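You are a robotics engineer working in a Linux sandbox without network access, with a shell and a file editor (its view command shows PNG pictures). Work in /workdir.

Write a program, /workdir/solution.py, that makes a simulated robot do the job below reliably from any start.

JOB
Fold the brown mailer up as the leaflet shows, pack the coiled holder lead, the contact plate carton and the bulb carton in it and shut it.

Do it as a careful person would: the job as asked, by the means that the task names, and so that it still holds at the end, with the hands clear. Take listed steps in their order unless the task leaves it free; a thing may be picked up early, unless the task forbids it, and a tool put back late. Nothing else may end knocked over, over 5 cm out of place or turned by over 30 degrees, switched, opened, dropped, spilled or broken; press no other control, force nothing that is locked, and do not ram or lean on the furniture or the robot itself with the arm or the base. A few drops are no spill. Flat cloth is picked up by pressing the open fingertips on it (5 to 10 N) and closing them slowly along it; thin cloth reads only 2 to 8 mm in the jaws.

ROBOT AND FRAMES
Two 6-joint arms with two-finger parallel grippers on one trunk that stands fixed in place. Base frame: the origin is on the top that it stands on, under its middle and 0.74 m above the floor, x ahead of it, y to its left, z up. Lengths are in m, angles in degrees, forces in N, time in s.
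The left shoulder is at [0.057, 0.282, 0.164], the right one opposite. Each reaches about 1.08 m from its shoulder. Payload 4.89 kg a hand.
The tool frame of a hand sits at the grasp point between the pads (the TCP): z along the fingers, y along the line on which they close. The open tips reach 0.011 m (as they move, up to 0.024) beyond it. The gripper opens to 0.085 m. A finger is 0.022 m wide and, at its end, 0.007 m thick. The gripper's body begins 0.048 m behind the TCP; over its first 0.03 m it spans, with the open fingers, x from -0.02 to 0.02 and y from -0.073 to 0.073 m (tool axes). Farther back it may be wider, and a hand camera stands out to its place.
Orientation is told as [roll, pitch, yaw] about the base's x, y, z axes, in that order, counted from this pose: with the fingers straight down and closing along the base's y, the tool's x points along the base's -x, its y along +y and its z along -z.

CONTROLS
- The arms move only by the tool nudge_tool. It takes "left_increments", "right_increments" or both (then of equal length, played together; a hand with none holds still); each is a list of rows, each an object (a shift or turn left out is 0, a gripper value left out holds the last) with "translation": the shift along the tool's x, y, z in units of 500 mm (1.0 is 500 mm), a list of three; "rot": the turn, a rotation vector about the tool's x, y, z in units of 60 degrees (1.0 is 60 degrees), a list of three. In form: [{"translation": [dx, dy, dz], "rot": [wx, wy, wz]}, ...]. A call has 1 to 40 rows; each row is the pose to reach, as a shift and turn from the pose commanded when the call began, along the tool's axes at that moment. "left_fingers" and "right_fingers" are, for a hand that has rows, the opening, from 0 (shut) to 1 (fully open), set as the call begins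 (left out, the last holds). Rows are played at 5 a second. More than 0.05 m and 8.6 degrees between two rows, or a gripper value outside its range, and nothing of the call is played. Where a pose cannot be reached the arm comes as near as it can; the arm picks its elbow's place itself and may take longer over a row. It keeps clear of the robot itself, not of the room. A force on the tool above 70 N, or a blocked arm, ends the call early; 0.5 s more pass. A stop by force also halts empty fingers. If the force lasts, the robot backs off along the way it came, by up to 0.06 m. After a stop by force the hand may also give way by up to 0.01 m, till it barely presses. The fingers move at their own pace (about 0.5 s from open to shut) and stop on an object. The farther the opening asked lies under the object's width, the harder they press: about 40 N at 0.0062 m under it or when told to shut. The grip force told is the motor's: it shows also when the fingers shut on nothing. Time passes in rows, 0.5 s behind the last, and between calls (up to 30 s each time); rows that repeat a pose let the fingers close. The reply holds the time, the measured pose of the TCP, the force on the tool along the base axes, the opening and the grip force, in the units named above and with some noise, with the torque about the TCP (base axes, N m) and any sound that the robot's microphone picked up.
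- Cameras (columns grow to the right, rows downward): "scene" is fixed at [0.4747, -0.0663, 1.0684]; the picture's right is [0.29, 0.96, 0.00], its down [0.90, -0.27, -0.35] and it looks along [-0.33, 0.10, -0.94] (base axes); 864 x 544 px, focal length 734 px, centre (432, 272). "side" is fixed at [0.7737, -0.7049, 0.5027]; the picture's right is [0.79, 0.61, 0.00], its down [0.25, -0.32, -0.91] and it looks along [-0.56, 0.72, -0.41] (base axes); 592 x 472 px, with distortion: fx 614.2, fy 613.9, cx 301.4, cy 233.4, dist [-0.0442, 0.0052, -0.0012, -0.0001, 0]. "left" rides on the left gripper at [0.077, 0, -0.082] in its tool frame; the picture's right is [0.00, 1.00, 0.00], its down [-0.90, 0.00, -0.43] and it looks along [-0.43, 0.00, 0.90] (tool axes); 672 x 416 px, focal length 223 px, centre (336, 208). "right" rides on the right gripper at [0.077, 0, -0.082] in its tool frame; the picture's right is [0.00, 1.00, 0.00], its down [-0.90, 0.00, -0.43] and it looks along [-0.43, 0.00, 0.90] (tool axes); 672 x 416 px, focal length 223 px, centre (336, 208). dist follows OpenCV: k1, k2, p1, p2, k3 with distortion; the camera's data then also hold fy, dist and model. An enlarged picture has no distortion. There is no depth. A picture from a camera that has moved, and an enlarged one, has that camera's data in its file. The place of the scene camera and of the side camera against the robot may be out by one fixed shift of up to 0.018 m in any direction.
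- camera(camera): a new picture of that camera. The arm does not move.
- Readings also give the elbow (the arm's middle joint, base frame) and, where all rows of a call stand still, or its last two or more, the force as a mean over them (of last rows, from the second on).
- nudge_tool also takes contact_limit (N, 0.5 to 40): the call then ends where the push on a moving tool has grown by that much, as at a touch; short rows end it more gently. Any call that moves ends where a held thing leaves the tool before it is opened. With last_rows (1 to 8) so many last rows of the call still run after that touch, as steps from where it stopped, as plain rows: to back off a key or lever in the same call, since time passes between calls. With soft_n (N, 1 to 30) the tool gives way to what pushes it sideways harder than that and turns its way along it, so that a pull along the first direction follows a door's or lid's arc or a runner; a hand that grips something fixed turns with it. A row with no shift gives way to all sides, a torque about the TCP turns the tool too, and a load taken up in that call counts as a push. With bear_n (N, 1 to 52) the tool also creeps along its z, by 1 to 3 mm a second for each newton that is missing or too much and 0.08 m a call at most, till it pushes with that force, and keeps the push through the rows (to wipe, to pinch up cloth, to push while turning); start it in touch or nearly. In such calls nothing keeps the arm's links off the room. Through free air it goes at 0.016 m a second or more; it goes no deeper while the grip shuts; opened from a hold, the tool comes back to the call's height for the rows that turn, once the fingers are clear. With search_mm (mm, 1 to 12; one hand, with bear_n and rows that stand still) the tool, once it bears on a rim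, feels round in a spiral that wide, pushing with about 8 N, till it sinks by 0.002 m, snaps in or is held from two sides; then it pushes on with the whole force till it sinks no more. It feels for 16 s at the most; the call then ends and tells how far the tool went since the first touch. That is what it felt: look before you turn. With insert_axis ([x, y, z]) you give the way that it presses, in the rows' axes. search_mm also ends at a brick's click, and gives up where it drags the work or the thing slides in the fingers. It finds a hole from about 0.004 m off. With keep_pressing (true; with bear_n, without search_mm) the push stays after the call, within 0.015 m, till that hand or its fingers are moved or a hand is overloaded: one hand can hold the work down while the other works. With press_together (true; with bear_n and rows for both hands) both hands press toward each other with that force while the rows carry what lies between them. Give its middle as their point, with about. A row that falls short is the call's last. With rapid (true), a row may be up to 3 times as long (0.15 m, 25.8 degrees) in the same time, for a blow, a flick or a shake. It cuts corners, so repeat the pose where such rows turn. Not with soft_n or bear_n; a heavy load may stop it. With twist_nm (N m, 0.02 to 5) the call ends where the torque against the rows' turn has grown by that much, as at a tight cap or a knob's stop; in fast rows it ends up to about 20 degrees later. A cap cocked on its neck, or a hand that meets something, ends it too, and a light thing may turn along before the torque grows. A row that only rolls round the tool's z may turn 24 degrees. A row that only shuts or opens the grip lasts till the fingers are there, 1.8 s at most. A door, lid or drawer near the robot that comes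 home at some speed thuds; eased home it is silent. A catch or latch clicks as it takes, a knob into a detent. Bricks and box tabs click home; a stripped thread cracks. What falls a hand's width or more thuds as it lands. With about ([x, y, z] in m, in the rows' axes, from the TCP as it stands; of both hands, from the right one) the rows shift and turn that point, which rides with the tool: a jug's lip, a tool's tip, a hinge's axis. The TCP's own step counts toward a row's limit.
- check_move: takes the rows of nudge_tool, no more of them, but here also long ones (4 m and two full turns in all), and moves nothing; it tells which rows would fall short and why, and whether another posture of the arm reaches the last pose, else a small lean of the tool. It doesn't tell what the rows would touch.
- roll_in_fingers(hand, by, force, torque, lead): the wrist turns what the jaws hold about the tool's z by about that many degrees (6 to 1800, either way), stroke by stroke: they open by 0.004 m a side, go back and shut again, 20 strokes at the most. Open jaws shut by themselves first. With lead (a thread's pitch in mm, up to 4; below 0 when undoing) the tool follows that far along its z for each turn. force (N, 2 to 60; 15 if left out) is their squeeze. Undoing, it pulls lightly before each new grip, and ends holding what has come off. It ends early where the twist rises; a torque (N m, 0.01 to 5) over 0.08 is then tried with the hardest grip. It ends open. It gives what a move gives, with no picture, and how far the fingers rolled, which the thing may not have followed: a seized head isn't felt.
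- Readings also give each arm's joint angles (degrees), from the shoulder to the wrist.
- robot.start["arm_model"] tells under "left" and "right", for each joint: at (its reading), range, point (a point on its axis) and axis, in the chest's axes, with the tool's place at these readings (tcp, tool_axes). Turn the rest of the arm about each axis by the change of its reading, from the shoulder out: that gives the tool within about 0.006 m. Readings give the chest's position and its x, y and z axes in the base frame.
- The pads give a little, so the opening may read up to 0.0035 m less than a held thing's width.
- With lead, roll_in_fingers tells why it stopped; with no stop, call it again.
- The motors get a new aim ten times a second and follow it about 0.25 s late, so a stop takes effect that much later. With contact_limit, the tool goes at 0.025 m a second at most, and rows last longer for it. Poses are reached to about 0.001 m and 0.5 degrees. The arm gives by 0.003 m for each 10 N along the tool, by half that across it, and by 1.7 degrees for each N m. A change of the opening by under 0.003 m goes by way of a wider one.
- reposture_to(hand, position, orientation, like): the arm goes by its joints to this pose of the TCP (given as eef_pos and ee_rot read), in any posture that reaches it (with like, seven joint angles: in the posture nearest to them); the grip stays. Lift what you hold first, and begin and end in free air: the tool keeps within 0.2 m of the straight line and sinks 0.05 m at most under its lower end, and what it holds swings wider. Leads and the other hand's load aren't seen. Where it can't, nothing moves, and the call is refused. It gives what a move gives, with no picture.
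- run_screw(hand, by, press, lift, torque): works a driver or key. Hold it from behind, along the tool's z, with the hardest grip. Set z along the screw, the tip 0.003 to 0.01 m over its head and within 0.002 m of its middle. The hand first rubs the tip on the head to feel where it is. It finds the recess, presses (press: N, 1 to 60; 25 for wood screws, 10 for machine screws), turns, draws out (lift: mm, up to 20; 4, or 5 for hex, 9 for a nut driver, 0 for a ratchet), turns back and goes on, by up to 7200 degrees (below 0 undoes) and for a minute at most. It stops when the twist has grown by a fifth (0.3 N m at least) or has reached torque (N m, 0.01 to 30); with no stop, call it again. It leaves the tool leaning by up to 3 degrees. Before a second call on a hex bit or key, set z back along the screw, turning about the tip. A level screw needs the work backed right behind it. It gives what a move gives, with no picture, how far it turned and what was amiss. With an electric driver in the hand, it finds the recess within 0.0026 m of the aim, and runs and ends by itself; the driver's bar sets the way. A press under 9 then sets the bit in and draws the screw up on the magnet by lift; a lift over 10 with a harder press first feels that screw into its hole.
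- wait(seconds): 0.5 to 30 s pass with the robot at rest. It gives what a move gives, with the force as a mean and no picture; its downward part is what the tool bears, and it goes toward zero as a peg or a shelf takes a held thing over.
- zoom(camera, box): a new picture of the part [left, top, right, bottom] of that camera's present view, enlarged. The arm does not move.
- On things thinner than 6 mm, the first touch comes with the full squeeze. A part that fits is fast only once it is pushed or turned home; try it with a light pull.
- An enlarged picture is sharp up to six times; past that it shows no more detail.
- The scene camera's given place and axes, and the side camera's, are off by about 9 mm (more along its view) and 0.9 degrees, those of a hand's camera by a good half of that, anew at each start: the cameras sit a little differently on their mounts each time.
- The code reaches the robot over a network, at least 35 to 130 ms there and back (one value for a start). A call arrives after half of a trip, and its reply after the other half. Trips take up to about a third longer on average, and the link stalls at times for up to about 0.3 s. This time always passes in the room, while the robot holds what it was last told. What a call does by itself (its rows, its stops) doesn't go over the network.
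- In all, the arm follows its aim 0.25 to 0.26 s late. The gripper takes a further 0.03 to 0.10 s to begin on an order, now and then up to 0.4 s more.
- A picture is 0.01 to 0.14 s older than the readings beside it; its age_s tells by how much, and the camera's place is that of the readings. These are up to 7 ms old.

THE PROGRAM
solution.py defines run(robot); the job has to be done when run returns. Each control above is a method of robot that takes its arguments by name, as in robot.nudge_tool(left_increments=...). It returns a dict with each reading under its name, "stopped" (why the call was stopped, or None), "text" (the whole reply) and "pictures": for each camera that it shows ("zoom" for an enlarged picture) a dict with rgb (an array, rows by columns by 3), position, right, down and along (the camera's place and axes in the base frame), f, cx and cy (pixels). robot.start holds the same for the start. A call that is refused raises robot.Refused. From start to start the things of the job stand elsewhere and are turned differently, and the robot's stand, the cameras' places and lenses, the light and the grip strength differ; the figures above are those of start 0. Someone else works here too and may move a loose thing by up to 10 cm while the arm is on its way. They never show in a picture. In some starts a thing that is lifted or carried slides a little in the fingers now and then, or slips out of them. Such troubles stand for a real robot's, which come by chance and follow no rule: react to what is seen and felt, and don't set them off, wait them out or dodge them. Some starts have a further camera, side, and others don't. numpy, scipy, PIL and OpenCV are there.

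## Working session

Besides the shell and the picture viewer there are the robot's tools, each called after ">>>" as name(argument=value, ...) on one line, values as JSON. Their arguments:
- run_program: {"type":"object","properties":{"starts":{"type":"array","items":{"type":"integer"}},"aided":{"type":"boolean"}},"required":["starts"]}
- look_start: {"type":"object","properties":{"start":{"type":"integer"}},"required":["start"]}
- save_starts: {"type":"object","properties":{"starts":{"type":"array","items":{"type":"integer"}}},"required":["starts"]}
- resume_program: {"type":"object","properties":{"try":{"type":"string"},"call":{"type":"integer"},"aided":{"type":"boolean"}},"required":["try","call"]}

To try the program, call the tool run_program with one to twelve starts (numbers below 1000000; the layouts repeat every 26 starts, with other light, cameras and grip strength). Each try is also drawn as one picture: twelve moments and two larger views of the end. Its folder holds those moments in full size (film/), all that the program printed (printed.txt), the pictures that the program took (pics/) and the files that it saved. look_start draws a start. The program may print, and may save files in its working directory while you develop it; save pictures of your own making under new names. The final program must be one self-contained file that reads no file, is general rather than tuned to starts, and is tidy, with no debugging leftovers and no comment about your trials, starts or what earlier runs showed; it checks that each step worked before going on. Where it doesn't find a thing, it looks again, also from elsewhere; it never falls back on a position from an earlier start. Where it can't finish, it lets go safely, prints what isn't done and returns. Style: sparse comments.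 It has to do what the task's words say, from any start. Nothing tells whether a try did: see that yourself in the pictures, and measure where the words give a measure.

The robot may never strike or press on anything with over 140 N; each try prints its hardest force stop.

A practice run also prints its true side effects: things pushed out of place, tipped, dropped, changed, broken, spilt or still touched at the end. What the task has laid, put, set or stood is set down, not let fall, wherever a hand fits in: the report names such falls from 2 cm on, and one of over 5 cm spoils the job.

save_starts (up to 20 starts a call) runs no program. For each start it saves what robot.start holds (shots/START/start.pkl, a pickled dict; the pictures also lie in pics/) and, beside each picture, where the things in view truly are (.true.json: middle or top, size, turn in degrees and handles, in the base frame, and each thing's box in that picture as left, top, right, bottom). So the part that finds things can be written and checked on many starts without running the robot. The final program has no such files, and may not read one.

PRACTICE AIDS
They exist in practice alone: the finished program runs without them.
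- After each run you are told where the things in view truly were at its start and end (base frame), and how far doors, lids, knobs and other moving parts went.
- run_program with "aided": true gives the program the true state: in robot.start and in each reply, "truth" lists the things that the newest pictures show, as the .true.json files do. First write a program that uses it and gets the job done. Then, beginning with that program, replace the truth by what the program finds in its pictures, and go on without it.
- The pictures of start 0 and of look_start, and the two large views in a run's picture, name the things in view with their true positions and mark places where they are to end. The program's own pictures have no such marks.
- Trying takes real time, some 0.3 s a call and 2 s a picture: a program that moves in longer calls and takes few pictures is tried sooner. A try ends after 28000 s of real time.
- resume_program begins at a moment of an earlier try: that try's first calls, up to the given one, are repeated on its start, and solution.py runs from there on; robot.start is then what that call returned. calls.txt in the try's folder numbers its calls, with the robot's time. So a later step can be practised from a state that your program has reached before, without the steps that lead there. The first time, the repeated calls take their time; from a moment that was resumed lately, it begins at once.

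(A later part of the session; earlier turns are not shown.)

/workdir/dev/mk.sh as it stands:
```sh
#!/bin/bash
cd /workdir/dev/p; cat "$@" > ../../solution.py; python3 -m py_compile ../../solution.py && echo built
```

```bash
cd /workdir; cat dev/p/00_geom.py dev/p/10_rig.py dev/p/t_survey.py
```

```text
"""Folds the mailer, packs the coil and the two cartons in it and shuts it. Lengths are in mm, angles in degrees."""
import itertools
import math

import cv2
import numpy as np
from scipy.ndimage import map_coordinates
from scipy.optimize import least_squares
from scipy.spatial.transform import Rotation

EX, EY, UP = np.eye(3)
DOWN = -UP
SIDE = {'left': 1, 'right': -1}


class Trouble(Exception):
    """A step did not work out."""


def vec(*a):
    return np.array(a, float)


def sin(a):
    return math.sin(math.radians(a))


def cos(a):
    return math.cos(math.radians(a))


def norm(v):
    return float(np.linalg.norm(v))


def unit(v):
    return np.asarray(v, float) / norm(v)


def level(a):
    return vec(cos(a), sin(a), 0)


def bearing(v):
    return math.degrees(math.atan2(v[1], v[0]))


def spin(v):
    return cv2.Rodrigues(np.radians(np.asarray(v, float)))[0]


def rotvec(R):
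    return Rotation.from_matrix(R).as_rotvec(degrees=True)


def axes(z, x):
    z = unit(z)
    x = unit(x - z * np.dot(x, z))
    return np.column_stack([x, np.cross(z, x), z])


def lean(toward, by):
    """The way the fingers point when the hand leans toward a level direction."""
    return DOWN * cos(by) - toward * sin(by)


def tip_reach(opening):
    return float(np.interp(opening, [10, 30, 50, 70, 85], [24, 23, 20.5, 16, 11]))


def tool(tip, z, x, opening=0):
    """The TCP's pose that puts the middle of the fingertips at tip; x is the camera's side."""
    R = axes(z, x)
    return tip - R[:, 2] * tip_reach(opening), R


def shifted(pose, by):
    return pose[0] + by, pose[1]


def backed(pose, by):
    return shifted(pose, -by * pose[1][:, 2])


def steps(a, b, most):
    return np.linspace(a, b, max(1, math.ceil(abs(b - a) / most)) + 1)[1:]


class Frame:
    """A place on the table with a heading."""

    def __init__(self, x, y, yaw):
        self.c, self.yaw, self.R = vec(x, y, 0), yaw, spin(UP * yaw)

    def values(self):
        return vec(*self.c[:2], self.yaw)

    def point(self, p):
        return self.c + np.asarray(p, float) @ self.R.T

    def local(self, p):
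        return (p - self.c) @ self.R

    def tool(self, tip, z, x, opening=0):
        return tool(self.point(tip), self.R @ z, self.R @ x, opening)

    def carry(self, pose, goal):
        """Where a pose that is fixed to this frame comes when the frame moves to goal."""
        return goal.point(self.local(pose[0])), goal.R @ self.R.T @ pose[1]

    def toward(self, goal):
        a, b = self.values(), goal.values()
        return [Frame(*(a + (b - a) * s)) for s in steps(0, 1, 1 / max(1, norm((b - a) / [15, 15, 4])))]


class Arm:
    """Kinematics of one arm, from the model that the robot gives."""
    USED = [0, 1, 3, 4, 5, 6]

    def __init__(self, model, chest):
        self.at = np.array(model['at'])[self.USED]
        self.low, self.high = np.array(model['range'])[self.USED].T
        self.points = np.array(model['point'])[self.USED] * 1000 + chest
        self.dirs = np.array([unit(model['axis'][i]) for i in self.USED])
        self.tcp = np.array(model['tcp']) * 1000 + chest
        self.tool = Rotation.from_matrix(np.array(model['tool_axes']).T).as_matrix()
        self.base = self.points[0] * [1, 1, 0]

    def forward(self, q):
        R, t, points, dirs = np.eye(3), np.zeros(3), [], []
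        for p, a, d in zip(self.points, self.dirs, q - self.at):
            points.append(R @ p + t)
            dirs.append(R @ a)
            S = spin(a * d)
            R, t = R @ S, t + R @ (p - S @ p)
        return R @ self.tcp + t, R @ self.tool, np.array(points), np.array(dirs)

    def solve(self, pose, q):
        q = np.array(q, float)
        for _ in range(60):
            t, S, points, dirs = self.forward(q)
            error = np.concatenate([pose[0] - t, 300 * cv2.Rodrigues(pose[1] @ S.T)[0].ravel()])
            if norm(error) < 0.2:
                return q
            J = np.vstack([np.cross(dirs, t - points).T, 300 * dirs.T])
            d = np.degrees(J.T @ np.linalg.solve(J @ J.T + 10 * np.eye(6), error))
            q += d / max(1, np.abs(d).max() / 20)
        return None

    def posture(self, pose):
        """Elbow-up joint angles for a pose, or None where it is out of reach."""
        seed = vec(45, 0, 110, 110, 90, 0)
        _, S, _, dirs = self.forward(seed)
        twist = Rotation.from_matrix(S.T @ pose[1]).as_quat()[2:]
        seed[5] = math.degrees(2 * math.atan2(*twist)) * np.dot(dirs[5], S[:, 2])
        q = self.solve(pose, seed)
        if q is None:
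            return None
        q[5] = (q[5] + 180) % 360 - 180
        return q if np.all(q > self.low + 1) and np.all(q < self.high - 1) else None

    def glide(self, start, goal, n=8):
        """Poses along a straight line, turning the way round that the wrist allows."""
        q0, q1 = self.posture(start), self.posture(goal)
        if q0 is None or q1 is None:
            raise Trouble('a pose is out of reach')
        return [(start[0] + (goal[0] - start[0]) * s, self.forward(q0 + (q1 - q0) * s)[1])
                for s in np.arange(1, n) / n] + [goal]

    def links(self, q):
        """The arm as capsules: (one end, other end, radius)."""
        tcp, R, p, d = self.forward(q)
        inward = unit(p[1] - p[0])
        return [(self.base, p[0], 76), (p[0], p[1] + 10 * inward, 66), (p[1], p[2] + 131 * inward, 58),
                (p[2] + 140 * inward, p[2], 64), (p[2], p[3], 48), (p[3], p[4], 50), (p[4], p[5] - 100 * R[:, 2], 50),
                (p[5] - 115 * R[:, 2], tcp - 100 * R[:, 2], 45)]


class Hand:
    """One gripper, moved by absolute poses."""

    def __init__(self, rig, name):
        start = rig.robot.start
        self.rig, self.name, self.side = rig, name, SIDE[name]
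        self.arm = Arm(start['arm_model'][name], vec(*start['chest position']) * 1000)
        self.aim = self.pose()
        self.mount = np.zeros(6)

    def read(self, what):
        return np.array(self.rig.last[f'{self.name}_{what}'], float)

    def pose(self):
        R = Rotation.from_euler('xyz', self.read('ee_rot'), degrees=True).as_matrix()
        return self.read('eef_pos') * 1000, R @ np.diag([-1.0, 1, -1])

    def opening(self):
        return float(self.read('opening')) * 1000

    def tip(self):
        p, R = self.pose()
        return p + R[:, 2] * tip_reach(self.opening())

    def force(self):
        return self.read('mean force' if f'{self.name}_mean force' in self.rig.last else 'force')

    def joints(self):
        return self.read('joint angles')[Arm.USED]

    def rows(self, poses):
        p0, R0 = self.aim
        return {f'{self.name}_increments': [{'translation': (R0.T @ (p - p0) / 500).tolist(),
                                             'rot': (rotvec(R0.T @ R) / 60).tolist()} for p, R in poses]}

    def split(self, poses):
        """Rows short enough for the robot, through these poses."""
        fine = []
        for (p, R), (q, S) in zip([self.aim] + poses, poses):
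            w = rotvec(R.T @ S)
            fine += [(p + (q - p) * s, R @ spin(w * s)) for s in steps(0, 1, 1 / max(1, norm(q - p) / 40, norm(w) / 8))]
        return fine

    def move(self, *poses, grip=None, **options):
        """Goes through the poses; tells whether a touch that was asked for ended the move."""
        todo = list(poses)
        if norm(self.force()) < 2.5:
            self.aim = self.pose()
        for _ in range(12):
            todo = self.split(todo)
            n = next((i for i, (_, R) in enumerate(todo) if i == 40 or norm(rotvec(self.aim[1].T @ R)) > 150), len(todo))
            if grip is not None:
                options[f'{self.name}_fingers'] = min(1.0, grip / 85)
            stopped = self.rig.call('nudge_tool', **self.rows(todo[:n]), **options)['stopped']
            options.pop(f'{self.name}_fingers', None)
            grip = None
            if stopped:
                for hand in self.rig.hands:
                    hand.aim = hand.pose()
                if 'held thing' in stopped:
                    todo = todo[min(range(n), key=lambda i: norm(todo[i][0] - self.aim[0])):]
                    continue
                if 'contact_limit' in options and 'as was asked' in stopped:
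                    return True
                raise Trouble(f'the {self.name} hand was {stopped.split(";")[0]}')
            self.aim, todo = todo[n - 1], todo[n:]
            if 'bear_n' not in options and norm(self.pose()[0] - self.aim[0]) > 7 + 0.5 * norm(self.force()):
                self.aim = self.pose()
                raise Trouble(f'the {self.name} hand fell short')
            if not todo:
                return False
        raise Trouble(f'the {self.name} hand keeps stopping')

    def grip(self, opening):
        self.move(*[self.aim] * 3, grip=opening)
        return self.opening()

    def glide(self, *poses, grip=None):
        way = [self.aim] + list(poses)
        self.move(*[p for a, b in zip(way, way[1:]) for p in self.arm.glide(a, b, self.parts(a, b))], grip=grip)

    @staticmethod
    def parts(a, b):
        return 1 if norm(rotvec(a[1].T @ b[1])) < 5 and norm(a[0] - b[0]) < 100 else 8

    def settle(self, pose, grip=None):
        """Comes to a pose in free air, closer than one move does."""
        for _ in range(3):
            self.move(pose, pose, grip=grip)
            if norm(self.pose()[0] - pose[0]) < 0.45 or norm(self.force()) > 2.5:
                break
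            grip = None

    def bear(self, force):
        self.move(*[self.aim] * 12, bear_n=force, keep_pressing=True)
        self.aim = self.pose()
        return -self.force() @ self.aim[1][:, 2]

    def look(self):
        return View(self.rig, self.rig.call('camera', camera=self.name)['pictures'][self.name], self)


class Rig:
    def __init__(self, robot):
        self.robot, self.last, self.clicks = robot, robot.start, 0
        self.left, self.right = self.hands = [Hand(self, name) for name in SIDE]

    def call(self, control, **arguments):
        try:
            reply = getattr(self.robot, control)(**arguments)
        except self.robot.Refused as why:
            raise Trouble(f'{control} was refused: {why}') from why
        if 'left_eef_pos' in reply:
            self.last = reply
        self.clicks += sum(line.startswith('heard') and 'click' in line for line in reply['text'].split('\n'))
        return reply

    def wait(self, seconds):
        self.call('wait', seconds=seconds)


import pickle
SHOTS = []
class View:
    def __init__(self, rig, pic, hand=None):
        SHOTS.append((hand.name if hand else 'scene', pic, {k: v for k, v in rig.last.items() if k not in ('pictures', 'truth', 'text')}))


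def eye(at, toward, tilt=0):
    """The pose that puts the hand's camera at a place, the hand lying toward a bearing; untilted, it looks straight down."""
    R = axes(lean(level(toward), 25.5 + tilt), -level(toward))
    return vec(*at) - R @ vec(77, 0, -82), R


def run(robot):
    rig = Rig(robot)
    L, R = rig.hands
    for h in rig.hands:
        h.glide(eye((350, h.side * 270, 240), 0, 22), grip=85); h.look()
    View(rig, rig.call('camera', camera='scene')['pictures']['scene'])
    for at, toward, tilt in (((300, -40, 280), 0, 15), ((240, -70, 290), -80, 8), ((230, 0, 290), 75, 0)):
        R.glide(eye(at, toward, tilt)); R.look(); print(R.joints(), R.read('elbow'), L.read('elbow'))
    R.glide(eye((350, -270, 240), 0, 22))
    for at, toward, tilt in (((300, 40, 280), 0, 15), ((230, 0, 290), -75, 0)):
        L.glide(eye(at, toward, tilt)); L.look(); print(L.joints(), L.read('elbow'))
    pickle.dump(SHOTS, open('shots.pkl', 'wb'))
```

```bash
cd /workdir; cat dev/model.py dev/s0.py dev/steps.py
```

```text
# The blank, in mm: X runs toward the front wall, Y along it, Z up from the table.
# Each panel: parent, a point on its crease, the crease's axis, outline.
def _both(half):
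    return half + [(x, -y) for x, y in half[::-1]]


def _arc(cx, cy, r, a0, a1, n):
    return [(cx + r * cd(a), cy + r * sd(a)) for a in np.linspace(a0, a1, n)]


def _panels():
    P = {'base': (None, None, None, _both([(51.3, 82.9), (-51.3, 82.9)])),
         'front': ('base', (51.3, 0), (0, -1, 0), _both(_arc(106, 0, 11, 165, 90, 4) + [(106, 80), (51.3, 80)])),
         'back': ('base', (-51.3, 0), (0, 1, 0), _both([(-51.3, 80), (-106.4, 80)])),
         'lid': ('back', (-106.4, 0), (0, 1, 0), _both([(-106.4, 72.3), (-207, 72.3)])),
         'tuck': ('lid', (-207, 0), (0, 1, 0), _both([(-207, 67.7)] + _arc(-234.5, 45.7, 22, 90, 180, 6)))}
    ear = [(54.5, 80), (104, 80), (103, 102), (88, 127), (58, 127), (54.5, 123.5)]
    wing = [(-109.5, 72.3), (-111.5, 81), (-117.5, 93), (-127, 104), (-139, 112.5), (-153, 118.5), (-184.5, 118.5), (-201, 72.3)]
    for s, n in ((1, '+'), (-1, '-')):
        for name, parent, y, outline in (
                ('front ear', 'front', 80, ear), ('back ear', 'back', 80, [(-x, y) for x, y in ear]), ('wing', 'lid', 72.3, wing),
                ('outer', 'base', 82.9, [(52.8, 82.9), (52.8, 138.1), (-52.8, 138.1), (-52.8, 82.9)]),
                ('top', 'outer' + n, 138.1, [(48.8, 138.1), (48.5, 145.3), (-48.5, 145.3), (-48.8, 138.1)]),
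                ('inner', 'top' + n, 145.3, [(48.5, 145.3), (45.7, 197.7), (-45.7, 197.7), (-48.5, 145.3)])):
            P[name + n] = (parent, (0, s * y), (s, 0, 0), [(a, s * b) for a, b in outline])
    return P


PANELS = _panels()
HALF = 1.5


def fold(angles):
    """Each panel's (rotation, shift) for the given crease angles."""
    out = {}
    for name, (parent, at, axis, _) in PANELS.items():
        if parent is None:
            out[name] = np.eye(3), np.zeros(3)
            continue
        R, t = out[parent]
        S, p = turn(axis, angles.get(name, 0)), vec(*at, HALF)
        out[name] = R @ S, t + R @ (p - S @ p)
    return out


def settle(b, h, pose, tol=.3):
    for i in range(4):
        b.go(h, *[pose] * 3)
        e = b.pose(h)[0] - pose[0]
        if np.abs(e).max() * 1000 < tol or np.linalg.norm(b.force(h)) > 2.5: break
        b.sync(h)


def drag(b, h, at, n, angles, want=4, log=True, gap=2.5):
    """at(a, over) -> pose; n = direction of the force on the finger"""
    over = -gap
    def push(): return float(b.M.T @ b.force(h) @ n(a))
    a = angles[0]
    p = at(a, over)
    b.go(h, (p[0] + UP * .004, p[1])); b.sync(h)
    settle(b, h, p)
    for i in range(12):
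        b.go(h, *[at(a, over)] * 3)
        f = push()
        if f > want * .8: break
        over += 1.2 if f < 1.5 else (want - f) / 2.5
    b.say(f'seek {over:.1f} {f:.1f}', [h])
    for a0, a in zip(angles, angles[1:]):
        b.go(h, *[at(t, over) for t in np.linspace(a0, a, 3)[1:]], *[at(a, over)] * 2)
        f = push()
        if log: b.say(f'{a} over {over:.1f} f {f:.1f}', [h])
        over += float(np.clip((want - f) / 3, -1, 1))
    return over

EX, EY = vec(1, 0, 0), vec(0, 1, 0)
PARK = {'left': (vec(.33, .27, .2), axes(D, (0, 1, 0))), 'right': (vec(.33, -.27, .2), axes(D, (0, -1, 0)))}


def over(b, h, pose, up=.07, grip=None, high=None):
    p, R = b.cmd[h]
    top = max(pose[0][2] + up, high or 0)
    if p[2] < top - .01:
        b.go(h, (vec(p[0], p[1], top), R))
    b.go(h, *b.glide(h, (vec(pose[0][0], pose[0][1], top), pose[1])), pose, grip=grip)


def hold(b, h, p, z, x, w, force=25, high=None):
    L = reach(w)
    low = 11 * math.hypot(*z[:2])
    over(b, h, b.tip((*p, 9 + low), z, x, L), grip=w / 1000, high=high)
    b.go(h, *[b.tip((*p, 4 + low), z, x, L)] * 2); b.sync(h)
    b.press(h, (*p, 3 + low), z, x, w, force)


def away(b, h, up=.12):
    p, R = b.cmd[h]
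    b.go(h, (p + UP * up, R))


def front_wall(b, A='right', B='left'):
    b.locate()
    hold(b, B, (-10, 12), lean(-12, 0), (-1, 0, 0), 70, 42)
    Y = -28
    over(b, A, b.tip((122, Y, 10), D, EX), grip=0)
    b.locate()
    def at(a, o): return b.tip(rim((51.3, Y), EX, 54.7 - o, a) + 11 * EX, D, EX)
    drag(b, A, at, lambda a: vec(cd(a), 0, sd(a)), [0, 4, 10, 18, 28, 40, 55], want=16, log=False)
    b.state('lifted')
    z = lean(30, 0)
    def at2(a, r=47): return b.tip(rim((51.3, Y), EX, r, a) + 11 * axes(z, EX)[:, 0], z, EX)
    b.go(A, b.tip((115, Y, 40), D, EX), b.tip((125, Y, 12), z, EX), b.tip((115, Y, 5.5 + 4), z, EX))
    b.state('rest')
    b.go(A, *[at2(a) for a in range(25, 146, 9)], at2(146))
    b.say('over'); b.state('over')
    b.call('wait', seconds=30)
    b.go(A, *[at2(a) for a in range(135, 70, -15)])
    b.state('rest')
    away(b, A); away(b, B)


def handle(b, h, c, psi):
    b.locate()
    x = EY if h == 'left' else -EY
    q = b.arm[h].posture(*b.tip((51.3, 0, 30), D, x))
    over(b, h, b.tip((55, 0, 25), D, x), grip=.04, high=.15)
    b.go(h, *[b.tip((52, 0, 24), D, x)] * 4, grip=0); b.say('pinch', [h])
    c0, p0 = b.c.copy(), math.degrees(math.atan2(b.M[1, 0], b.M[0, 0]))
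    poses = []
    for s in np.linspace(0, 1, 25)[1:]:
        b.frame(list(c0[:2] + (vec(*c) - c0[:2]) * s), 90.0001 + p0 + (psi - p0) * s)
        poses.append(b.tip((52, 0, 24), D, x))
    b.go(h, *poses); b.say('moved', [h])
    b.go(h, *[b.tip((53, 0, 24), D, x)] * 3, grip=.04)
    away(b, h, .06)
    b.locate()


def back_wall(b, A='right', B='left'):
    hold(b, B, (8, 0), lean(15, 0), EX, 60, 20)
    z, x = EY, UP
    def at(a, Y=-88): return b.tip(rim((-51.3, Y), -EX, 112, a, 1.5 + 11), z, x)
    b.go(A, *b.glide(A, b.tip((-165, -150, 100), z, x)), b.tip((-165, -150, -20), z, x), at(-4), grip=0)
    b.say('under'); b.state()
    for a0 in (0, 40, 80):
        b.go(A, *[at(a) for a in range(a0, min(a0 + 40, 104) + 1, 8)]); 
    b.go(A, *[at(a) for a in range(96, 40, -10)], at(40, -150))
    b.state('rest')
    away(b, B)


def overfold_back(b, A='right', B='left'):
    hold(b, B, (0, 183), D, EY, 70, 25, high=.2)
    z, x = vec(0, cd(15), -sd(15)), UP
    def at(a, Y=-88): return b.tip(rim((-51.3, Y), -EX, 112, a, 1.5 + 11), z, x)
    b.go(A, *b.glide(A, at(30, -170)), at(30), grip=0)
    b.go(A, *[at(a) for a in range(40, 141, 10)]); b.say('over'); b.state('over', 'side')
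    for i in range(2): b.call('wait', seconds=30)
    b.go(A, *[at(a) for a in range(130, 55, -10)], at(60, -170))
    b.state('rest')
    away(b, B, .24)


def touch(b, point, normal, z, x, w=0):
    """pose whose foremost tip corner lies on the plane through point"""
    R = axes(z, x)
    back = max(abs(R[:, 0] @ normal) * 11 + abs(R[:, 1] @ normal) * 6.5, abs(R[:, 0] @ normal) * 8 + abs(R[:, 1] @ normal) * 13 + 6 * R[:, 2] @ normal)
    return b.tip(point + back * normal, z, x)


def ear(b, A, e, s):
    """e=+1 front, -1 back; s = side"""
    z = lean(-e * 12, s * 40)
    def at(a):
        along, normal = vec(-e * sd(a), s * cd(a), 0), vec(e * cd(a), s * sd(a), 0)
        return touch(b, vec(e * 53, s * 80, 18) + 34 * along + 1.5 * normal, normal, z, EX)
    p = at(-25)
    o = b.M @ vec(0, s * .05, .02)
    b.go(A, *b.glide(A, (p[0] + o * 1.5, p[1])), p, grip=0)
    b.go(A, *[at(a) for a in range(-10, 171, 15)]); b.state('ear', 'side')
    b.call('wait', seconds=10)
    b.go(A, *[at(a) for a in range(155, 60, -15)])
    p = at(65)
    b.go(A, (p[0] + o, p[1]))
    b.state('rest')


def upright(b, A, e, s):
    z = lean(e * 15, s * 40)
    def at(X, Y=62): return touch(b, vec(e * X, s * Y, 36), e * EX, z, EX)
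    b.go(A, at(90, 150), at(90), at(52)); b.state('push')
    b.go(A, at(75), at(75, 150)); b.state('rest')
```

```bash
cd /workdir; cat dev/s2.py dev/s3.py; cat dev/x.py; sed -n 1,200p dev/lib.py | cut -c1-200 | grep -v MODEL
```

```text
def back_roll(b, A='right', s=-1, top=148, g=30):
    def at(a, back=0, up=0):
        r = vec(-cd(a), 0, sd(a))
        z = -s * EY * cd(g) - r * sd(g)
        return b.tip(vec(-51.3, s * 98, 1.5 + up) + 32 * r - back * z, z, r)
    p = at(0, 60)
    b.go(A, *b.glide(A, (p[0] + UP * .1, p[1])), p, grip=.03)
    b.sync(A)
    b.go(A, at(0), at(0))
    b.grip(A, 0, 4); b.say('pinch', [A]); b.state('pinch', 'side')
    for lo, hi in ((0, 50), (50, 100), (100, top)):
        b.go(A, *[at(a, 0, min(2, a / 10)) for a in np.linspace(lo, hi, 8)[1:]]); b.say('roll', [A]); b.state('roll')
    b.call('wait', seconds=30)
    b.go(A, *[at(a, 0, 1) for a in np.linspace(top, 88, 8)[1:]], at(88)); b.say('back', [A])
    b.grip(A, .025, 3)
    b.go(A, at(88, 60))
    b.state('rest')


def pinch(b, h, Y):
    x = EY if h == 'left' else -EY
    over(b, h, b.tip((54, Y, 30), D, x), grip=.04, high=.15)
    b.sync(h)
    b.go(h, *[b.tip((52, Y, 24), D, x)] * 4, grip=0)
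    b.go(h, *[b.tip((52, Y, 23.5), D, x)] * 2)
    b.say('pinch', [h])


def side_wall(b, A, s, w=42, X=6):
    def P(u, z): return vec(X, s * u, z)
    def hand(corner, lam, off, w=w):
        """corner lies off mm from the tip's middle toward the inner finger"""
        y = P(cd(lam), -sd(lam)) - P(0, 0)
        return b.tip(corner + off * y, lean(0, 0) * cd(lam) - s * EY * sd(lam), EX, reach(w))
    def raised(a): return hand(P(82.9 + 92 * cd(a) + 1.5 * sd(a), 1.5 + 92 * sd(a) - 1.5 * cd(a)), np.interp(a, [50, 90], [90, 60]), w / 2 + 6.5)
    def rolled(f): return hand(P(79.3 + 32 * cd(f) + 1.5 * sd(f), 58 + 32 * sd(f) - 1.5 * cd(f)), np.interp(f, [90, 120, 150, 180], [60, 45, 30, 20]), w / 2 + np.interp(f, [140, 180], [6.5, 3]))
    p = raised(-14)
    o = b.M @ vec(0, s * .06, 0)
    b.go(A, *b.glide(A, (p[0] + o + UP * .12, p[1])), (p[0] + o, p[1]), p, grip=w / 1000)
    b.go(A, *[raised(a) for a in range(0, 91, 10)], *[rolled(f) for f in range(100, 181, 10)])
    b.go(A, hand(P(86.5, 35), 10, -w / 2), hand(P(86.5, 25), 5, -w / 2), hand(P(86.5, 16), 3, -w / 2)); b.say('down'); b.state('down')
    for v in (30, 22, 14):
        b.go(A, *[hand(P(85.5, 16), 0, -v / 2, v)] * 3, grip=v / 1000)
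    seat(b, A, s)


def seat(b, A, s):
    def hand(z): return b.tip((6, s * 79.6, z), D, EX)
    for v in (9.3, 8.3, 7):
        b.go(A, *[hand(16)] * 4, grip=v / 1000); b.say('squeeze', [A]); b.state()
        b.go(A, *[hand(z) for z in (14, 12, 10, 8, 6, 5, 5)]); b.say('seat', [A]); b.state()
        if any('click' in l for l in b.heard): break
        b.grip(A, .013)
    b.heard.clear()
    b.grip(A, .02); b.go(A, hand(80))


def slide(b, h, c, psi):
    p, R = b.cmd[h]
    lp, lR = b.M.T @ (p - b.c), b.M.T @ R
    c0, p0 = b.c.copy(), math.degrees(math.atan2(b.M[1, 0], b.M[0, 0]))
    poses = []
    for s in np.linspace(0, 1, int(abs(psi - p0) / 4) + 6)[1:]:
        b.frame(list(c0[:2] + (vec(*c) - c0[:2]) * s), 90.0001 + p0 + (psi - p0) * s)
        poses.append((b.c + b.M @ lp, b.M @ lR))
    b.go(h, *poses); b.say('moved', [h])


def wing(b, A, s, w=36, last=13, z=100):
    X0 = -63
    def hand(u, X, lam, off, w=w):
        y = vec(-cd(lam), -s * sd(lam), 0)
        return b.tip(vec(X0 + X, s * u, z) + off * y, vec(sd(lam), -s * cd(lam), 0), UP, reach(w))
    def rolled(t):
        d, give = np.interp(t, [45, 90], [37, 27]), np.interp(t, [-20, 0, 30, 60, 80], [0, 8, 12, 6, 0])
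        return hand(72.3 + d * cd(t) + 1.5 * sd(t), give + d * sd(t) - 1.5 * cd(t), np.interp(t, [0, 30, 60, 90], [40, 30, 20, 12]), w / 2 + np.interp(t, [50, 90], [6.5, 3]))
    p = rolled(-25)
    o = b.M @ vec(0, s * .06, 0)
    b.go(A, (b.cmd[A][0] + o * 1.3 + UP * .02, b.cmd[A][1]))
    b.go(A, *b.glide(A, (p[0] + o, p[1])), p, grip=w / 1000)
    for lo in (0, 30, 60):
        b.go(A, *[rolled(t) for t in range(lo, lo + 31, 10)]); b.say(f'w{lo + 30}', [A]); b.state()
    b.go(A, hand(55, -4, 6, -w / 2), hand(40, -4, 2, -w / 2), hand(22, -4, 0, -w / 2)); b.say('in', [A]); b.state()
    for v in (28, 20, last):
        b.go(A, *[hand(22, -2, 0, -v / 2, v)] * 3, grip=v / 1000)
    b.say('shut', [A]); b.state()
    b.go(A, *[hand(22, -4, 0, -14, 28)] * 2, grip=.028)
    b.go(A, hand(60, -4, 0, -14, 28), hand(140, -4, 0, -14, 28))
    b.state('rest'); b.state('rest', A)


def steady(b, h, s):
    z, x = lean(0, s * 18), s * EY
    L = reach(60)
    over(b, h, b.tip((5, s * 88, 64), z, x, L), grip=.06, high=.14)
    b.sync(h)
    b.press(h, (5, s * 88, 57), z, x, 60, 18)


def tuck(b, A, top=100, Y=10):
    x = EY
    T = vec(-72, Y, 156)
    def at(t, back=0, w=0):
        d = vec(cd(98 - t), 0, sd(98 - t))
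        return b.tip(T + (16 + back) * d, -d, x)
    def first(up): return b.tip(T + vec(-4, 0, 16 + up), lean(5, 0), x)
    b.go(A, *b.glide(A, first(55)), first(0), grip=.045)
    b.grip(A, 0, 4); b.say('pinch'); b.state()
    b.go(A, *[at(t) for t in range(20, top + 1, 10)], at(top)); b.say('rolled'); b.state()
    b.go(A, *[at(t) for t in (85, 70, 60)]); b.grip(A, .03)
    b.go(A, at(60, 50)); b.state('rest')


def shut(b, A, Y=10, top=114, w=33, rho=25):
    def d(a): return vec(cd(a), 0, sd(a))
    def at(beta, tilt, w, a, Hx=-51, dz=0):
        P = vec(Hx, Y, 56.5) + (100.6 - a) * d(beta) + 1.5 * d(beta + 90)
        return b.tip(P + w / 2 * d(-tilt) + dz * UP, lean(tilt, 0), EY, reach(w))
    def clamp(beta, t):
        Q = rho * d(-t) + 1.5 * d(90 - t) - 1.5 * d(90)
        a = math.sqrt(w * w - Q[2] ** 2) - Q[0]
        return beta, math.degrees(math.asin(-Q[2] / w)) - beta, w, a, np.interp(t, [80, 110], [-51, -56])
    b.go(A, at(112, 8, 80, 12, dz=65), at(112, 8, 80, 10), grip=.08)
    b.go(A, *[at(t, np.interp(t, [34, 80], [-10, 8]), 80, 12) for t in range(104, 33, -10)]); b.say('b34'); b.state()
    for v in (65, 50, w):
        b.go(A, *[at(34, -10, v, 12)] * 2, grip=v / 1000)
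    b.say('narrow', [A]); b.state()
    for ts in ((50, 60, 70), (80, 90), (100, 107, top)):
        b.go(A, *[at(*clamp(34, t)) for t in ts]); b.say(f't{ts[-1]}', [A]); b.state()
    b.go(A, *[at(*clamp(t, top)) for t in (30, 26, 22, 19)]); b.say('in'); b.state()
    a = clamp(19, top)[3]
    b.go(A, at(18, 25, 42, a, -54), at(17, 10, 42, a, -54), at(16, -6, 42, a, -54), grip=.042); b.state()
    b.go(A, *[at(t, -6, 42, a, -54) for t in (12, 8, 4, 1, 0, -1, -1)]); b.say('down'); b.state()
    b.call('wait', seconds=20)
    b.go(A, at(10, -6, 42, a, -54), at(10, -6, 42, a, -54, 60)); b.state('rest')


np.set_printoptions(suppress=True)
D = -UP
SHORT = {'front wall': 'F', 'back wall': 'B', 'left front ear': 'lfe', 'right front ear': 'rfe', 'left back ear': 'lbe', 'right back ear': 'rbe',
         'left outer wall': 'lo', 'right outer wall': 'ro', 'left wall top': 'lt', 'right wall top': 'rt', 'left inner wall': 'li', 'right inner wall': 'ri',
         'left lid wing': 'lw', 'right lid wing': 'rw'}




class X(Bot):
    quiet = [a + c for a in ('left ', 'right ') for c in ('outer wall', 'inner wall', 'wall top', 'front ear', 'back ear')]
    def __init__(self, robot):
        super().__init__(robot)
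        self.T = {}
        self.state('start', take='truth' not in robot.start or robot.start['time_s'] > 0)
        self.frame()

    def state(self, tag='', cam='scene', take=True, box=None):
        r = (self.call('zoom', camera=cam, box=box) if box else self.call('camera', camera=cam)) if take else self.last
        now = {t['name']: t for t in r.get('truth', [])}
        self.T.update(now); self.now = now
        m = now.get('brown mailer', {})
        print(f'[{self.n}]', tag, m.get('centre'), m.get('yaw'), m.get('tilt'), ' '.join(f"{SHORT.get(k[13:], k[13:])}={t['now']:.1f}" for k, t in now.items() if 'now' in t and abs(t['now']) > .95 and k[13:] not in self.quiet))

    def frame(self, c=None, yaw=None):
        m = self.T['brown mailer']
        self.c = vec(*(c or m['centre'][:2]), 0)
        self.M = turn(UP, (yaw or m['yaw']) - 90)

    def locate(self, tag='loc'):
        self.state(tag)
        known = {'brown mailer': (0, 0), 'brown mailer front wall': (51.3, 0), 'brown mailer back wall': (-51.3, 0), 'brown mailer left outer wall': (0, -82.9), 'brown mailer right outer wall': (0, 82.9)}
        for side, s in (('left', -1), ('right', 1)):
            if abs(self.now.get(f'brown mailer {side} outer wall', {}).get('now', 9)) < 2:
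                known[f'brown mailer {side} wall top'] = (0, s * 138.1); known[f'brown mailer {side} inner wall'] = (0, s * 145.3)
        A = np.array([complex(*v) for k, v in known.items() if k in self.now]) / 1000
        B = np.array([complex(*self.now[k].get('pivot', self.now[k]['centre'])[:2]) for k in known if k in self.now])
        r = np.sum((B - B.mean()) * np.conj(A - A.mean())); r /= abs(r)
        c = B.mean() - r * A.mean()
        self.frame([c.real, c.imag], 90 + math.degrees(np.angle(r)))
        print('    at', round(c.real, 4), round(c.imag, 4), round(math.degrees(np.angle(r)), 2))

    def press(self, h, p, z, x, w, force=20, L=None):
        L = reach(w) if L is None else L
        p = vec(*p)
        self.go(h, *[self.tip(p - 2 * UP, z, x, L)] * 3)
        d = 2
        for i in range(5):
            f = self.force(h)[2]
            if f > force * .8: break
            d += min(4, (force - f) / 4.0)
            self.go(h, *[self.tip(p - d * UP, z, x, L)] * 3)
        print('    press', h, round(d, 1), self.force(h), self.at(h, L))

    def tip(self, p, z=D, x=(1, 0, 0), L=24):
        R = self.M @ axes(z, x)
        return self.c + self.M @ vec(*p) / 1000 - R[:, 2] * L / 1000, R

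    def at(self, h, L=24):
        p, R = self.pose(h)
        return np.round(self.M.T @ (p + R[:, 2] * L / 1000 - self.c) * 1000, 1)

    def say(self, tag, hs=HANDS):
        print(f'[{self.n}]', tag, (self.last['stopped'] or '').replace('the force on the tool changed by as much as was asked','touch').split(';')[0], *[f"{h[0]} {self.at(h)} F{np.round(self.M.T @ self.force(h), 1)} o{self.last[h + '_opening'] * 1000:.1f}" for h in hs],
              *[l for l in self.last['text'].split('\n') if 'sound' in l or 'heard' in l or 'short' in l])


def lean(dx=0, dy=0):
    """tool z for a hand whose body leans toward +X by dx and +Y by dy degrees"""
    return -unit([math.tan(math.radians(dx)), math.tan(math.radians(dy)), 1])


def reach(w):
    return float(np.interp(w, [0, 10, 30, 50, 70, 85], [24, 24, 23, 20.5, 16, 11]))


def rim(hinge, out, r, a, off=1.5):
    """point on a flap's outer face"""
    out = vec(*out)
    return vec(*hinge, 1.5) + r * (cd(a) * out + sd(a) * UP) - off * (cd(a) * UP - sd(a) * out)
import math
import numpy as np
import cv2
from scipy.spatial.transform import Rotation as Rot

R0 = np.diag([-1.0, 1.0, -1.0])
UP = np.array([0.0, 0.0, 1.0])
HANDS = ('left', 'right')


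def vec(*a):
    return np.array(a, float)


def sd(a):
    return math.sin(math.radians(a))


def cd(a):
    return math.cos(math.radians(a))


def unit(v):
    v = np.asarray(v, float)
    return v / np.linalg.norm(v)


def turn(axis, deg):
    return Rot.from_rotvec(unit(axis) * math.radians(deg)).as_matrix()


def axes(z, x):
    z = unit(z)
    x = unit(np.asarray(x, float) - z * np.dot(x, z))
    return np.column_stack([x, np.cross(z, x), z])


def rpy(R):
    return [float(a) for a in Rot.from_matrix(R @ R0).as_euler('xyz', degrees=True)]


class Arm:
    """Kinematics of one arm, from the model that the robot gives."""
    USED = [0, 1, 3, 4, 5, 6]

    def __init__(self, model, chest):
        self.at = np.array(model['at'])[self.USED]
        self.lo, self.hi = np.array(model['range'])[self.USED].T
        self.point = np.array(model['point'])[self.USED] + chest
        self.axis = np.array([unit(model['axis'][i]) for i in self.USED])
        self.tcp = np.array(model['tcp']) + chest
        self.tool = Rot.from_matrix(np.array(model['tool_axes']).T).as_matrix()

    def forward(self, q):
        R, t = np.eye(3), np.zeros(3)
        points, dirs = [], []
        for p, a, d in zip(self.point, self.axis, np.radians(q - self.at)):
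            points.append(R @ p + t)
            dirs.append(R @ a)
            S = cv2.Rodrigues(a * d)[0]
            R, t = R @ S, t + R @ (p - S @ p)
        return R @ self.tcp + t, R @ self.tool, np.array(points), np.array(dirs)

    def solve(self, p, R, q):
        q = np.array(q, float)
        for _ in range(60):
            t, S, points, dirs = self.forward(q)
            e = np.concatenate([p - t, 0.3 * cv2.Rodrigues(R @ S.T)[0].ravel()])
            if np.linalg.norm(e) < 1e-4:
                return q
            J = np.vstack([np.cross(dirs, t - points).T, 0.3 * dirs.T])
            d = np.degrees(J.T @ np.linalg.solve(J @ J.T + 1e-5 * np.eye(6), e))
            q += d / max(1, np.abs(d).max() / 20)
        return None

    def posture(self, p, R):
        """Elbow-up joint angles for a pose, or None where it is out of reach."""
        seed = vec(45, 0, 110, 110, 90, 0)
        S = self.forward(seed)[1]
        spin = (Rot.from_matrix(S.T @ R).as_quat()[2:] * 1.0)
        seed[5] = math.degrees(2 * math.atan2(*spin)) * np.dot(self.forward(seed)[3][5], S[:, 2])
        q = self.solve(p, R, seed)
        if q is None:
            return None
        q[5] = (q[5] + 180) % 360 - 180
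        return q if np.all(q > self.lo + 1) and np.all(q < self.hi - 1) else None


class Bot:
    def __init__(self, robot):
        self.robot = robot
        self.last = robot.start
        self.cmd = {h: self.pose(h) for h in HANDS}
        self.n = 0
        self.heard = []

    def pose(self, h):
        r = self.last
        return vec(*r[h + '_eef_pos']), Rot.from_euler('xyz', r[h + '_ee_rot'], degrees=True).as_matrix() @ R0

    def force(self, h):
        return vec(*self.last[h + '_force'])

    def call(self, name, **kw):
        r = getattr(self.robot, name)(**kw)
        self.n += 1
        for l in r['text'].split('\n'):
            if l.startswith('heard'): self.heard.append(l); print('   ', l)
        if 'left_eef_pos' in r:
            self.last = r
        return r

    def sync(self, h):
        self.cmd[h] = self.pose(h)

    def rows(self, h, poses):
        p0, Q = self.cmd[h]
        return [{'translation': [float(a) for a in Q.T @ (p - p0) / 0.5],
                 'rot': [float(a) for a in Rot.from_matrix(Q.T @ R).as_rotvec(degrees=True) / 60]} for p, R in poses]

    def play(self, paths, fingers=None, step=0.04, ang=8.0, **kw):
        hs = list(paths)
        n = max(len(paths[h]) for h in hs)
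        way = {h: [self.cmd[h]] + list(paths[h]) + [paths[h][-1]] * (n - len(paths[h])) for h in hs}
        fine = {h: [] for h in hs}
        for i in range(n):
            k = 1
            for h in hs:
                (p, R), (q, S) = way[h][i], way[h][i + 1]
                k = max(k, math.ceil(np.linalg.norm(q - p) / step), math.ceil(math.degrees(Rot.from_matrix(R.T @ S).magnitude()) / ang))
            for h in hs:
                (p, R), (q, S) = way[h][i], way[h][i + 1]
                w = Rot.from_matrix(R.T @ S).as_rotvec()
                fine[h] += [(p + (q - p) * j / k, R @ Rot.from_rotvec(w * j / k).as_matrix()) for j in range(1, k + 1)]
        total = len(fine[hs[0]])
        i = 0
        while i < total:
            j = min(total, i + 40)
            for h in hs:
                for k in range(i + 1, j):
                    if Rot.from_matrix(self.cmd[h][1].T @ fine[h][k][1]).magnitude() > 2.6:
                        j = k
                        break
            args = dict(kw)
            for h in hs:
                args[h + '_increments'] = self.rows(h, fine[h][i:j])
                if fingers and h in fingers and i == 0:
                    args[h + '_fingers'] = float(np.clip(fingers[h] / 0.085, 0, 1))
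            r = self.call('nudge_tool', **args)
            for h in hs:
                self.cmd[h] = fine[h][j - 1]
            for h in hs:
                miss = np.linalg.norm(self.pose(h)[0] - self.cmd[h][0]) - np.linalg.norm(self.force(h)) * .0004
                if miss > .006 and not r['stopped']:
                    raise RuntimeError(f'{h} short by {miss:.3f} ' + r['text'].split('truth')[0][:400])
            if r['stopped']:
                print('   STOP', r['stopped'][:70])
                for h in HANDS:
                    self.sync(h)
                if 'held thing' not in r['stopped']:
                    break
                j = max(i + 1, min(j - 1, i + int(r['stopped'].split('row ')[1].split()[0]) - 1))
                fingers = None
            i = j
        return r

    def go(self, h, *poses, grip=None, **kw):
        return self.play({h: list(poses)}, None if grip is None else {h: grip}, **kw)

    def joints(self, h):
        return np.array(self.last[h + '_joint angles'])[Arm.USED]

    def glide(self, h, goal, n=8):
        """Poses along the straight line to goal, turning the way that the wrist allows."""
        arm, (p0, _), (p1, R1) = self.arm[h], self.cmd[h], goal
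        q0, q1 = self.joints(h), arm.posture(p1, R1)
        if q1 is None:
            raise RuntimeError(f'{h} cannot reach {p1}')
        return [(p0 + (p1 - p0) * s, arm.forward(q0 + (q1 - q0) * s)[1]) for s in np.arange(1, n) / n] + [goal]

    def grip(self, h, w, n=2):
        return self.go(h, *[self.cmd[h]] * n, grip=w)

    def jump(self, h, p, R, like=None):
        kw = {} if like is None else {'like': [float(a) for a in like]}
        r = self.call('reposture_to', hand=h, position=[float(a) for a in p], orientation=rpy(R), **kw)
        self.cmd[h] = (np.array(p, float), R)
        return r

    def look(self, cam):
        return self.call('camera', camera=cam)['pictures'][cam]

    def zoom(self, cam, box):
        return self.call('zoom', camera=cam, box=[int(a) for a in box])['pictures']['zoom']
```

```bash
cd /workdir; sed -i 's/((240, -70, 290), -80, 8)/((280, -30, 290), -60, 8)/' dev/p/t_survey.py; dev/mk.sh 00_geom.py 10_rig.py t_survey.py; cat dev/mont.py; cat shots/3/pics/*scene*.true.json | head -c 2500; ls shots/3/pics
```

```text
built
import cv2,numpy as np,glob,sys,os
# mont.py run pattern cols width [first last]
run=sorted(glob.glob('/workdir/runs/*'))[-1] if sys.argv[1]=='-' else sorted(glob.glob('/workdir/runs/%s*'%sys.argv[1]))[0]
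f=[]
for pat in sys.argv[2].split(','):
    f+=glob.glob(run+'/'+(pat if '/' in pat else 'pics/*'+pat+'*')+'.png')
f=[x for x in sorted(f) if not os.path.basename(x).startswith('000')]
cols=int(sys.argv[3]); w=int(sys.argv[4])
if len(sys.argv)>5: f=f[int(sys.argv[5]):int(sys.argv[6]) if len(sys.argv)>6 else None]
im=[]
for x in f:
    i=cv2.imread(x); i=cv2.resize(i,(w,int(i.shape[0]*w/i.shape[1])),interpolation=cv2.INTER_AREA)
    cv2.putText(i,os.path.basename(x)[:-4],(4,16),0,.55,(0,255,255),2); im.append(i)
h=max(i.shape[0] for i in im)
im=[np.vstack([i,np.zeros((h-i.shape[0],w,3),'u1')]) for i in im]
while len(im)%cols: im.append(im[0]*0)
cv2.imwrite('/tmp/a.png',np.vstack([np.hstack(im[r:r+cols]) for r in range(0,len(im),cols)]))
print(run,len(f))
{"time_s": 0.0, "things": [{"name": "brown mailer", "centre": [0.197, 0.097, 0.002], "size": [0.166, 0.103, 0.003], "yaw": 111.0, "tilt": 0, "foot_top_z": [0.0, 0.003], "box": [338, 251, 478, 383]}, {"name": "coiled holder lead", "centre": [0.021, -0.194, 0.009], "size": [0.048, 0.047, 0.018], "yaw": -16.0, "tilt": 0, "foot_top_z": [0.0, 0.018], "box": [148, 261, 187, 295]}, {"name": "brown mailer inside", "top": [0.193, 0.096, 0.003], "size": [0.122, 0.076], "yaw": 111.0}, {"name": "contact plate carton", "centre": [0.019, 0.272, 0.01], "size": [0.056, 0.032, 0.02], "yaw": -164.0, "tilt": 0, "foot_top_z": [0.0, 0.02], "box": [453, 141, 491, 185]}, {"name": "bulb carton", "centre": [0.187, 0.359, 0.014], "size": [0.06, 0.028, 0.028], "yaw": -138.0, "tilt": 0, "foot_top_z": [0.0, 0.028], "box": [553, 227, 603, 258]}, {"name": "brown mailer left front ear", "centre": [0.306, 0.029, 0.002], "handles": [[0.308, 0.012, 0.002]], "moves": "turns", "axis": [-0.93, -0.36, 0.0], "pivot": [0.3, 0.051, 0.002], "now": -0.0, "shut_open":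 [90.0, 0.0], "box": [368, 383, 418, 426]}, {"name": "brown mailer right front ear", "centre": [0.233, 0.22, 0.002], "handles": [[0.223, 0.235, 0.002]], "moves": "turns", "axis": [0.93, 0.36, 0.0], "pivot": [0.243, 0.2, 0.002], "now": -0.0, "shut_open": [90.0, 0.0], "box": [478, 284, 519, 329]}, {"name": "brown mailer right inner wall", "centre": [0.135, 0.258, 0.002], "handles": [[0.128, 0.276, 0.002]], "moves": "turns", "axis": [0.93, 0.36, 0.0], "pivot": [0.145, 0.233, 0.002], "now": -0.0, "shut_open": [90.0, 0.0], "box": [460, 204, 532, 271]}, {"name": "brown mailer right wall top", "centre": [0.146, 0.23, 0.002], "moves": "turns", "axis": [0.93, 0.36, 0.0], "pivot": [0.147, 0.226, 0.002], "now": -0.0, "shut_open": [90.0, 0.0], "box": [457, 225, 508, 274]}, {"name": "brown mailer front wall", "centre": [0.27, 0.125, 0.002], "moves": "turns", "axis": [0.36, -0.93, 0.0], "pivot": [0.245, 0.116, 0.002], "now": 0.0, "shut_open": [90.0, 0.0], "box": [391, 303, 505, 412]}, {"name": "brown mailer left inner wall", "centre": [0.258, -0.063, 0.002], "handles": [[0.265, -0.081, 0.002]], "moves": "turns", "axis": [-0.93, -0.36, 0.0], "pivot": [0.249, -0.038, 0.002], "now": -0.0, "shut_open": [90.0, 0.0], "box": [276, 361, 353, 440]}, {"name": "brown mailer left wall top", "centre": [0.248, -0.035, 0.002], "moves": "turns", "axis": [-0.93, -0.36, 0.0], "pivot": [0.246, -0.032, 0.002], "now": -0.0, "shut_open": [90.0, 0.0], "box": [305, 357, 356,000_left.json
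000_left.png
000_left.true.json
000_right.json
000_right.png
000_right.true.json
000_scene.json
000_scene.png
000_scene.true.json
000_side.json
000_side.png
000_side.true.json
```

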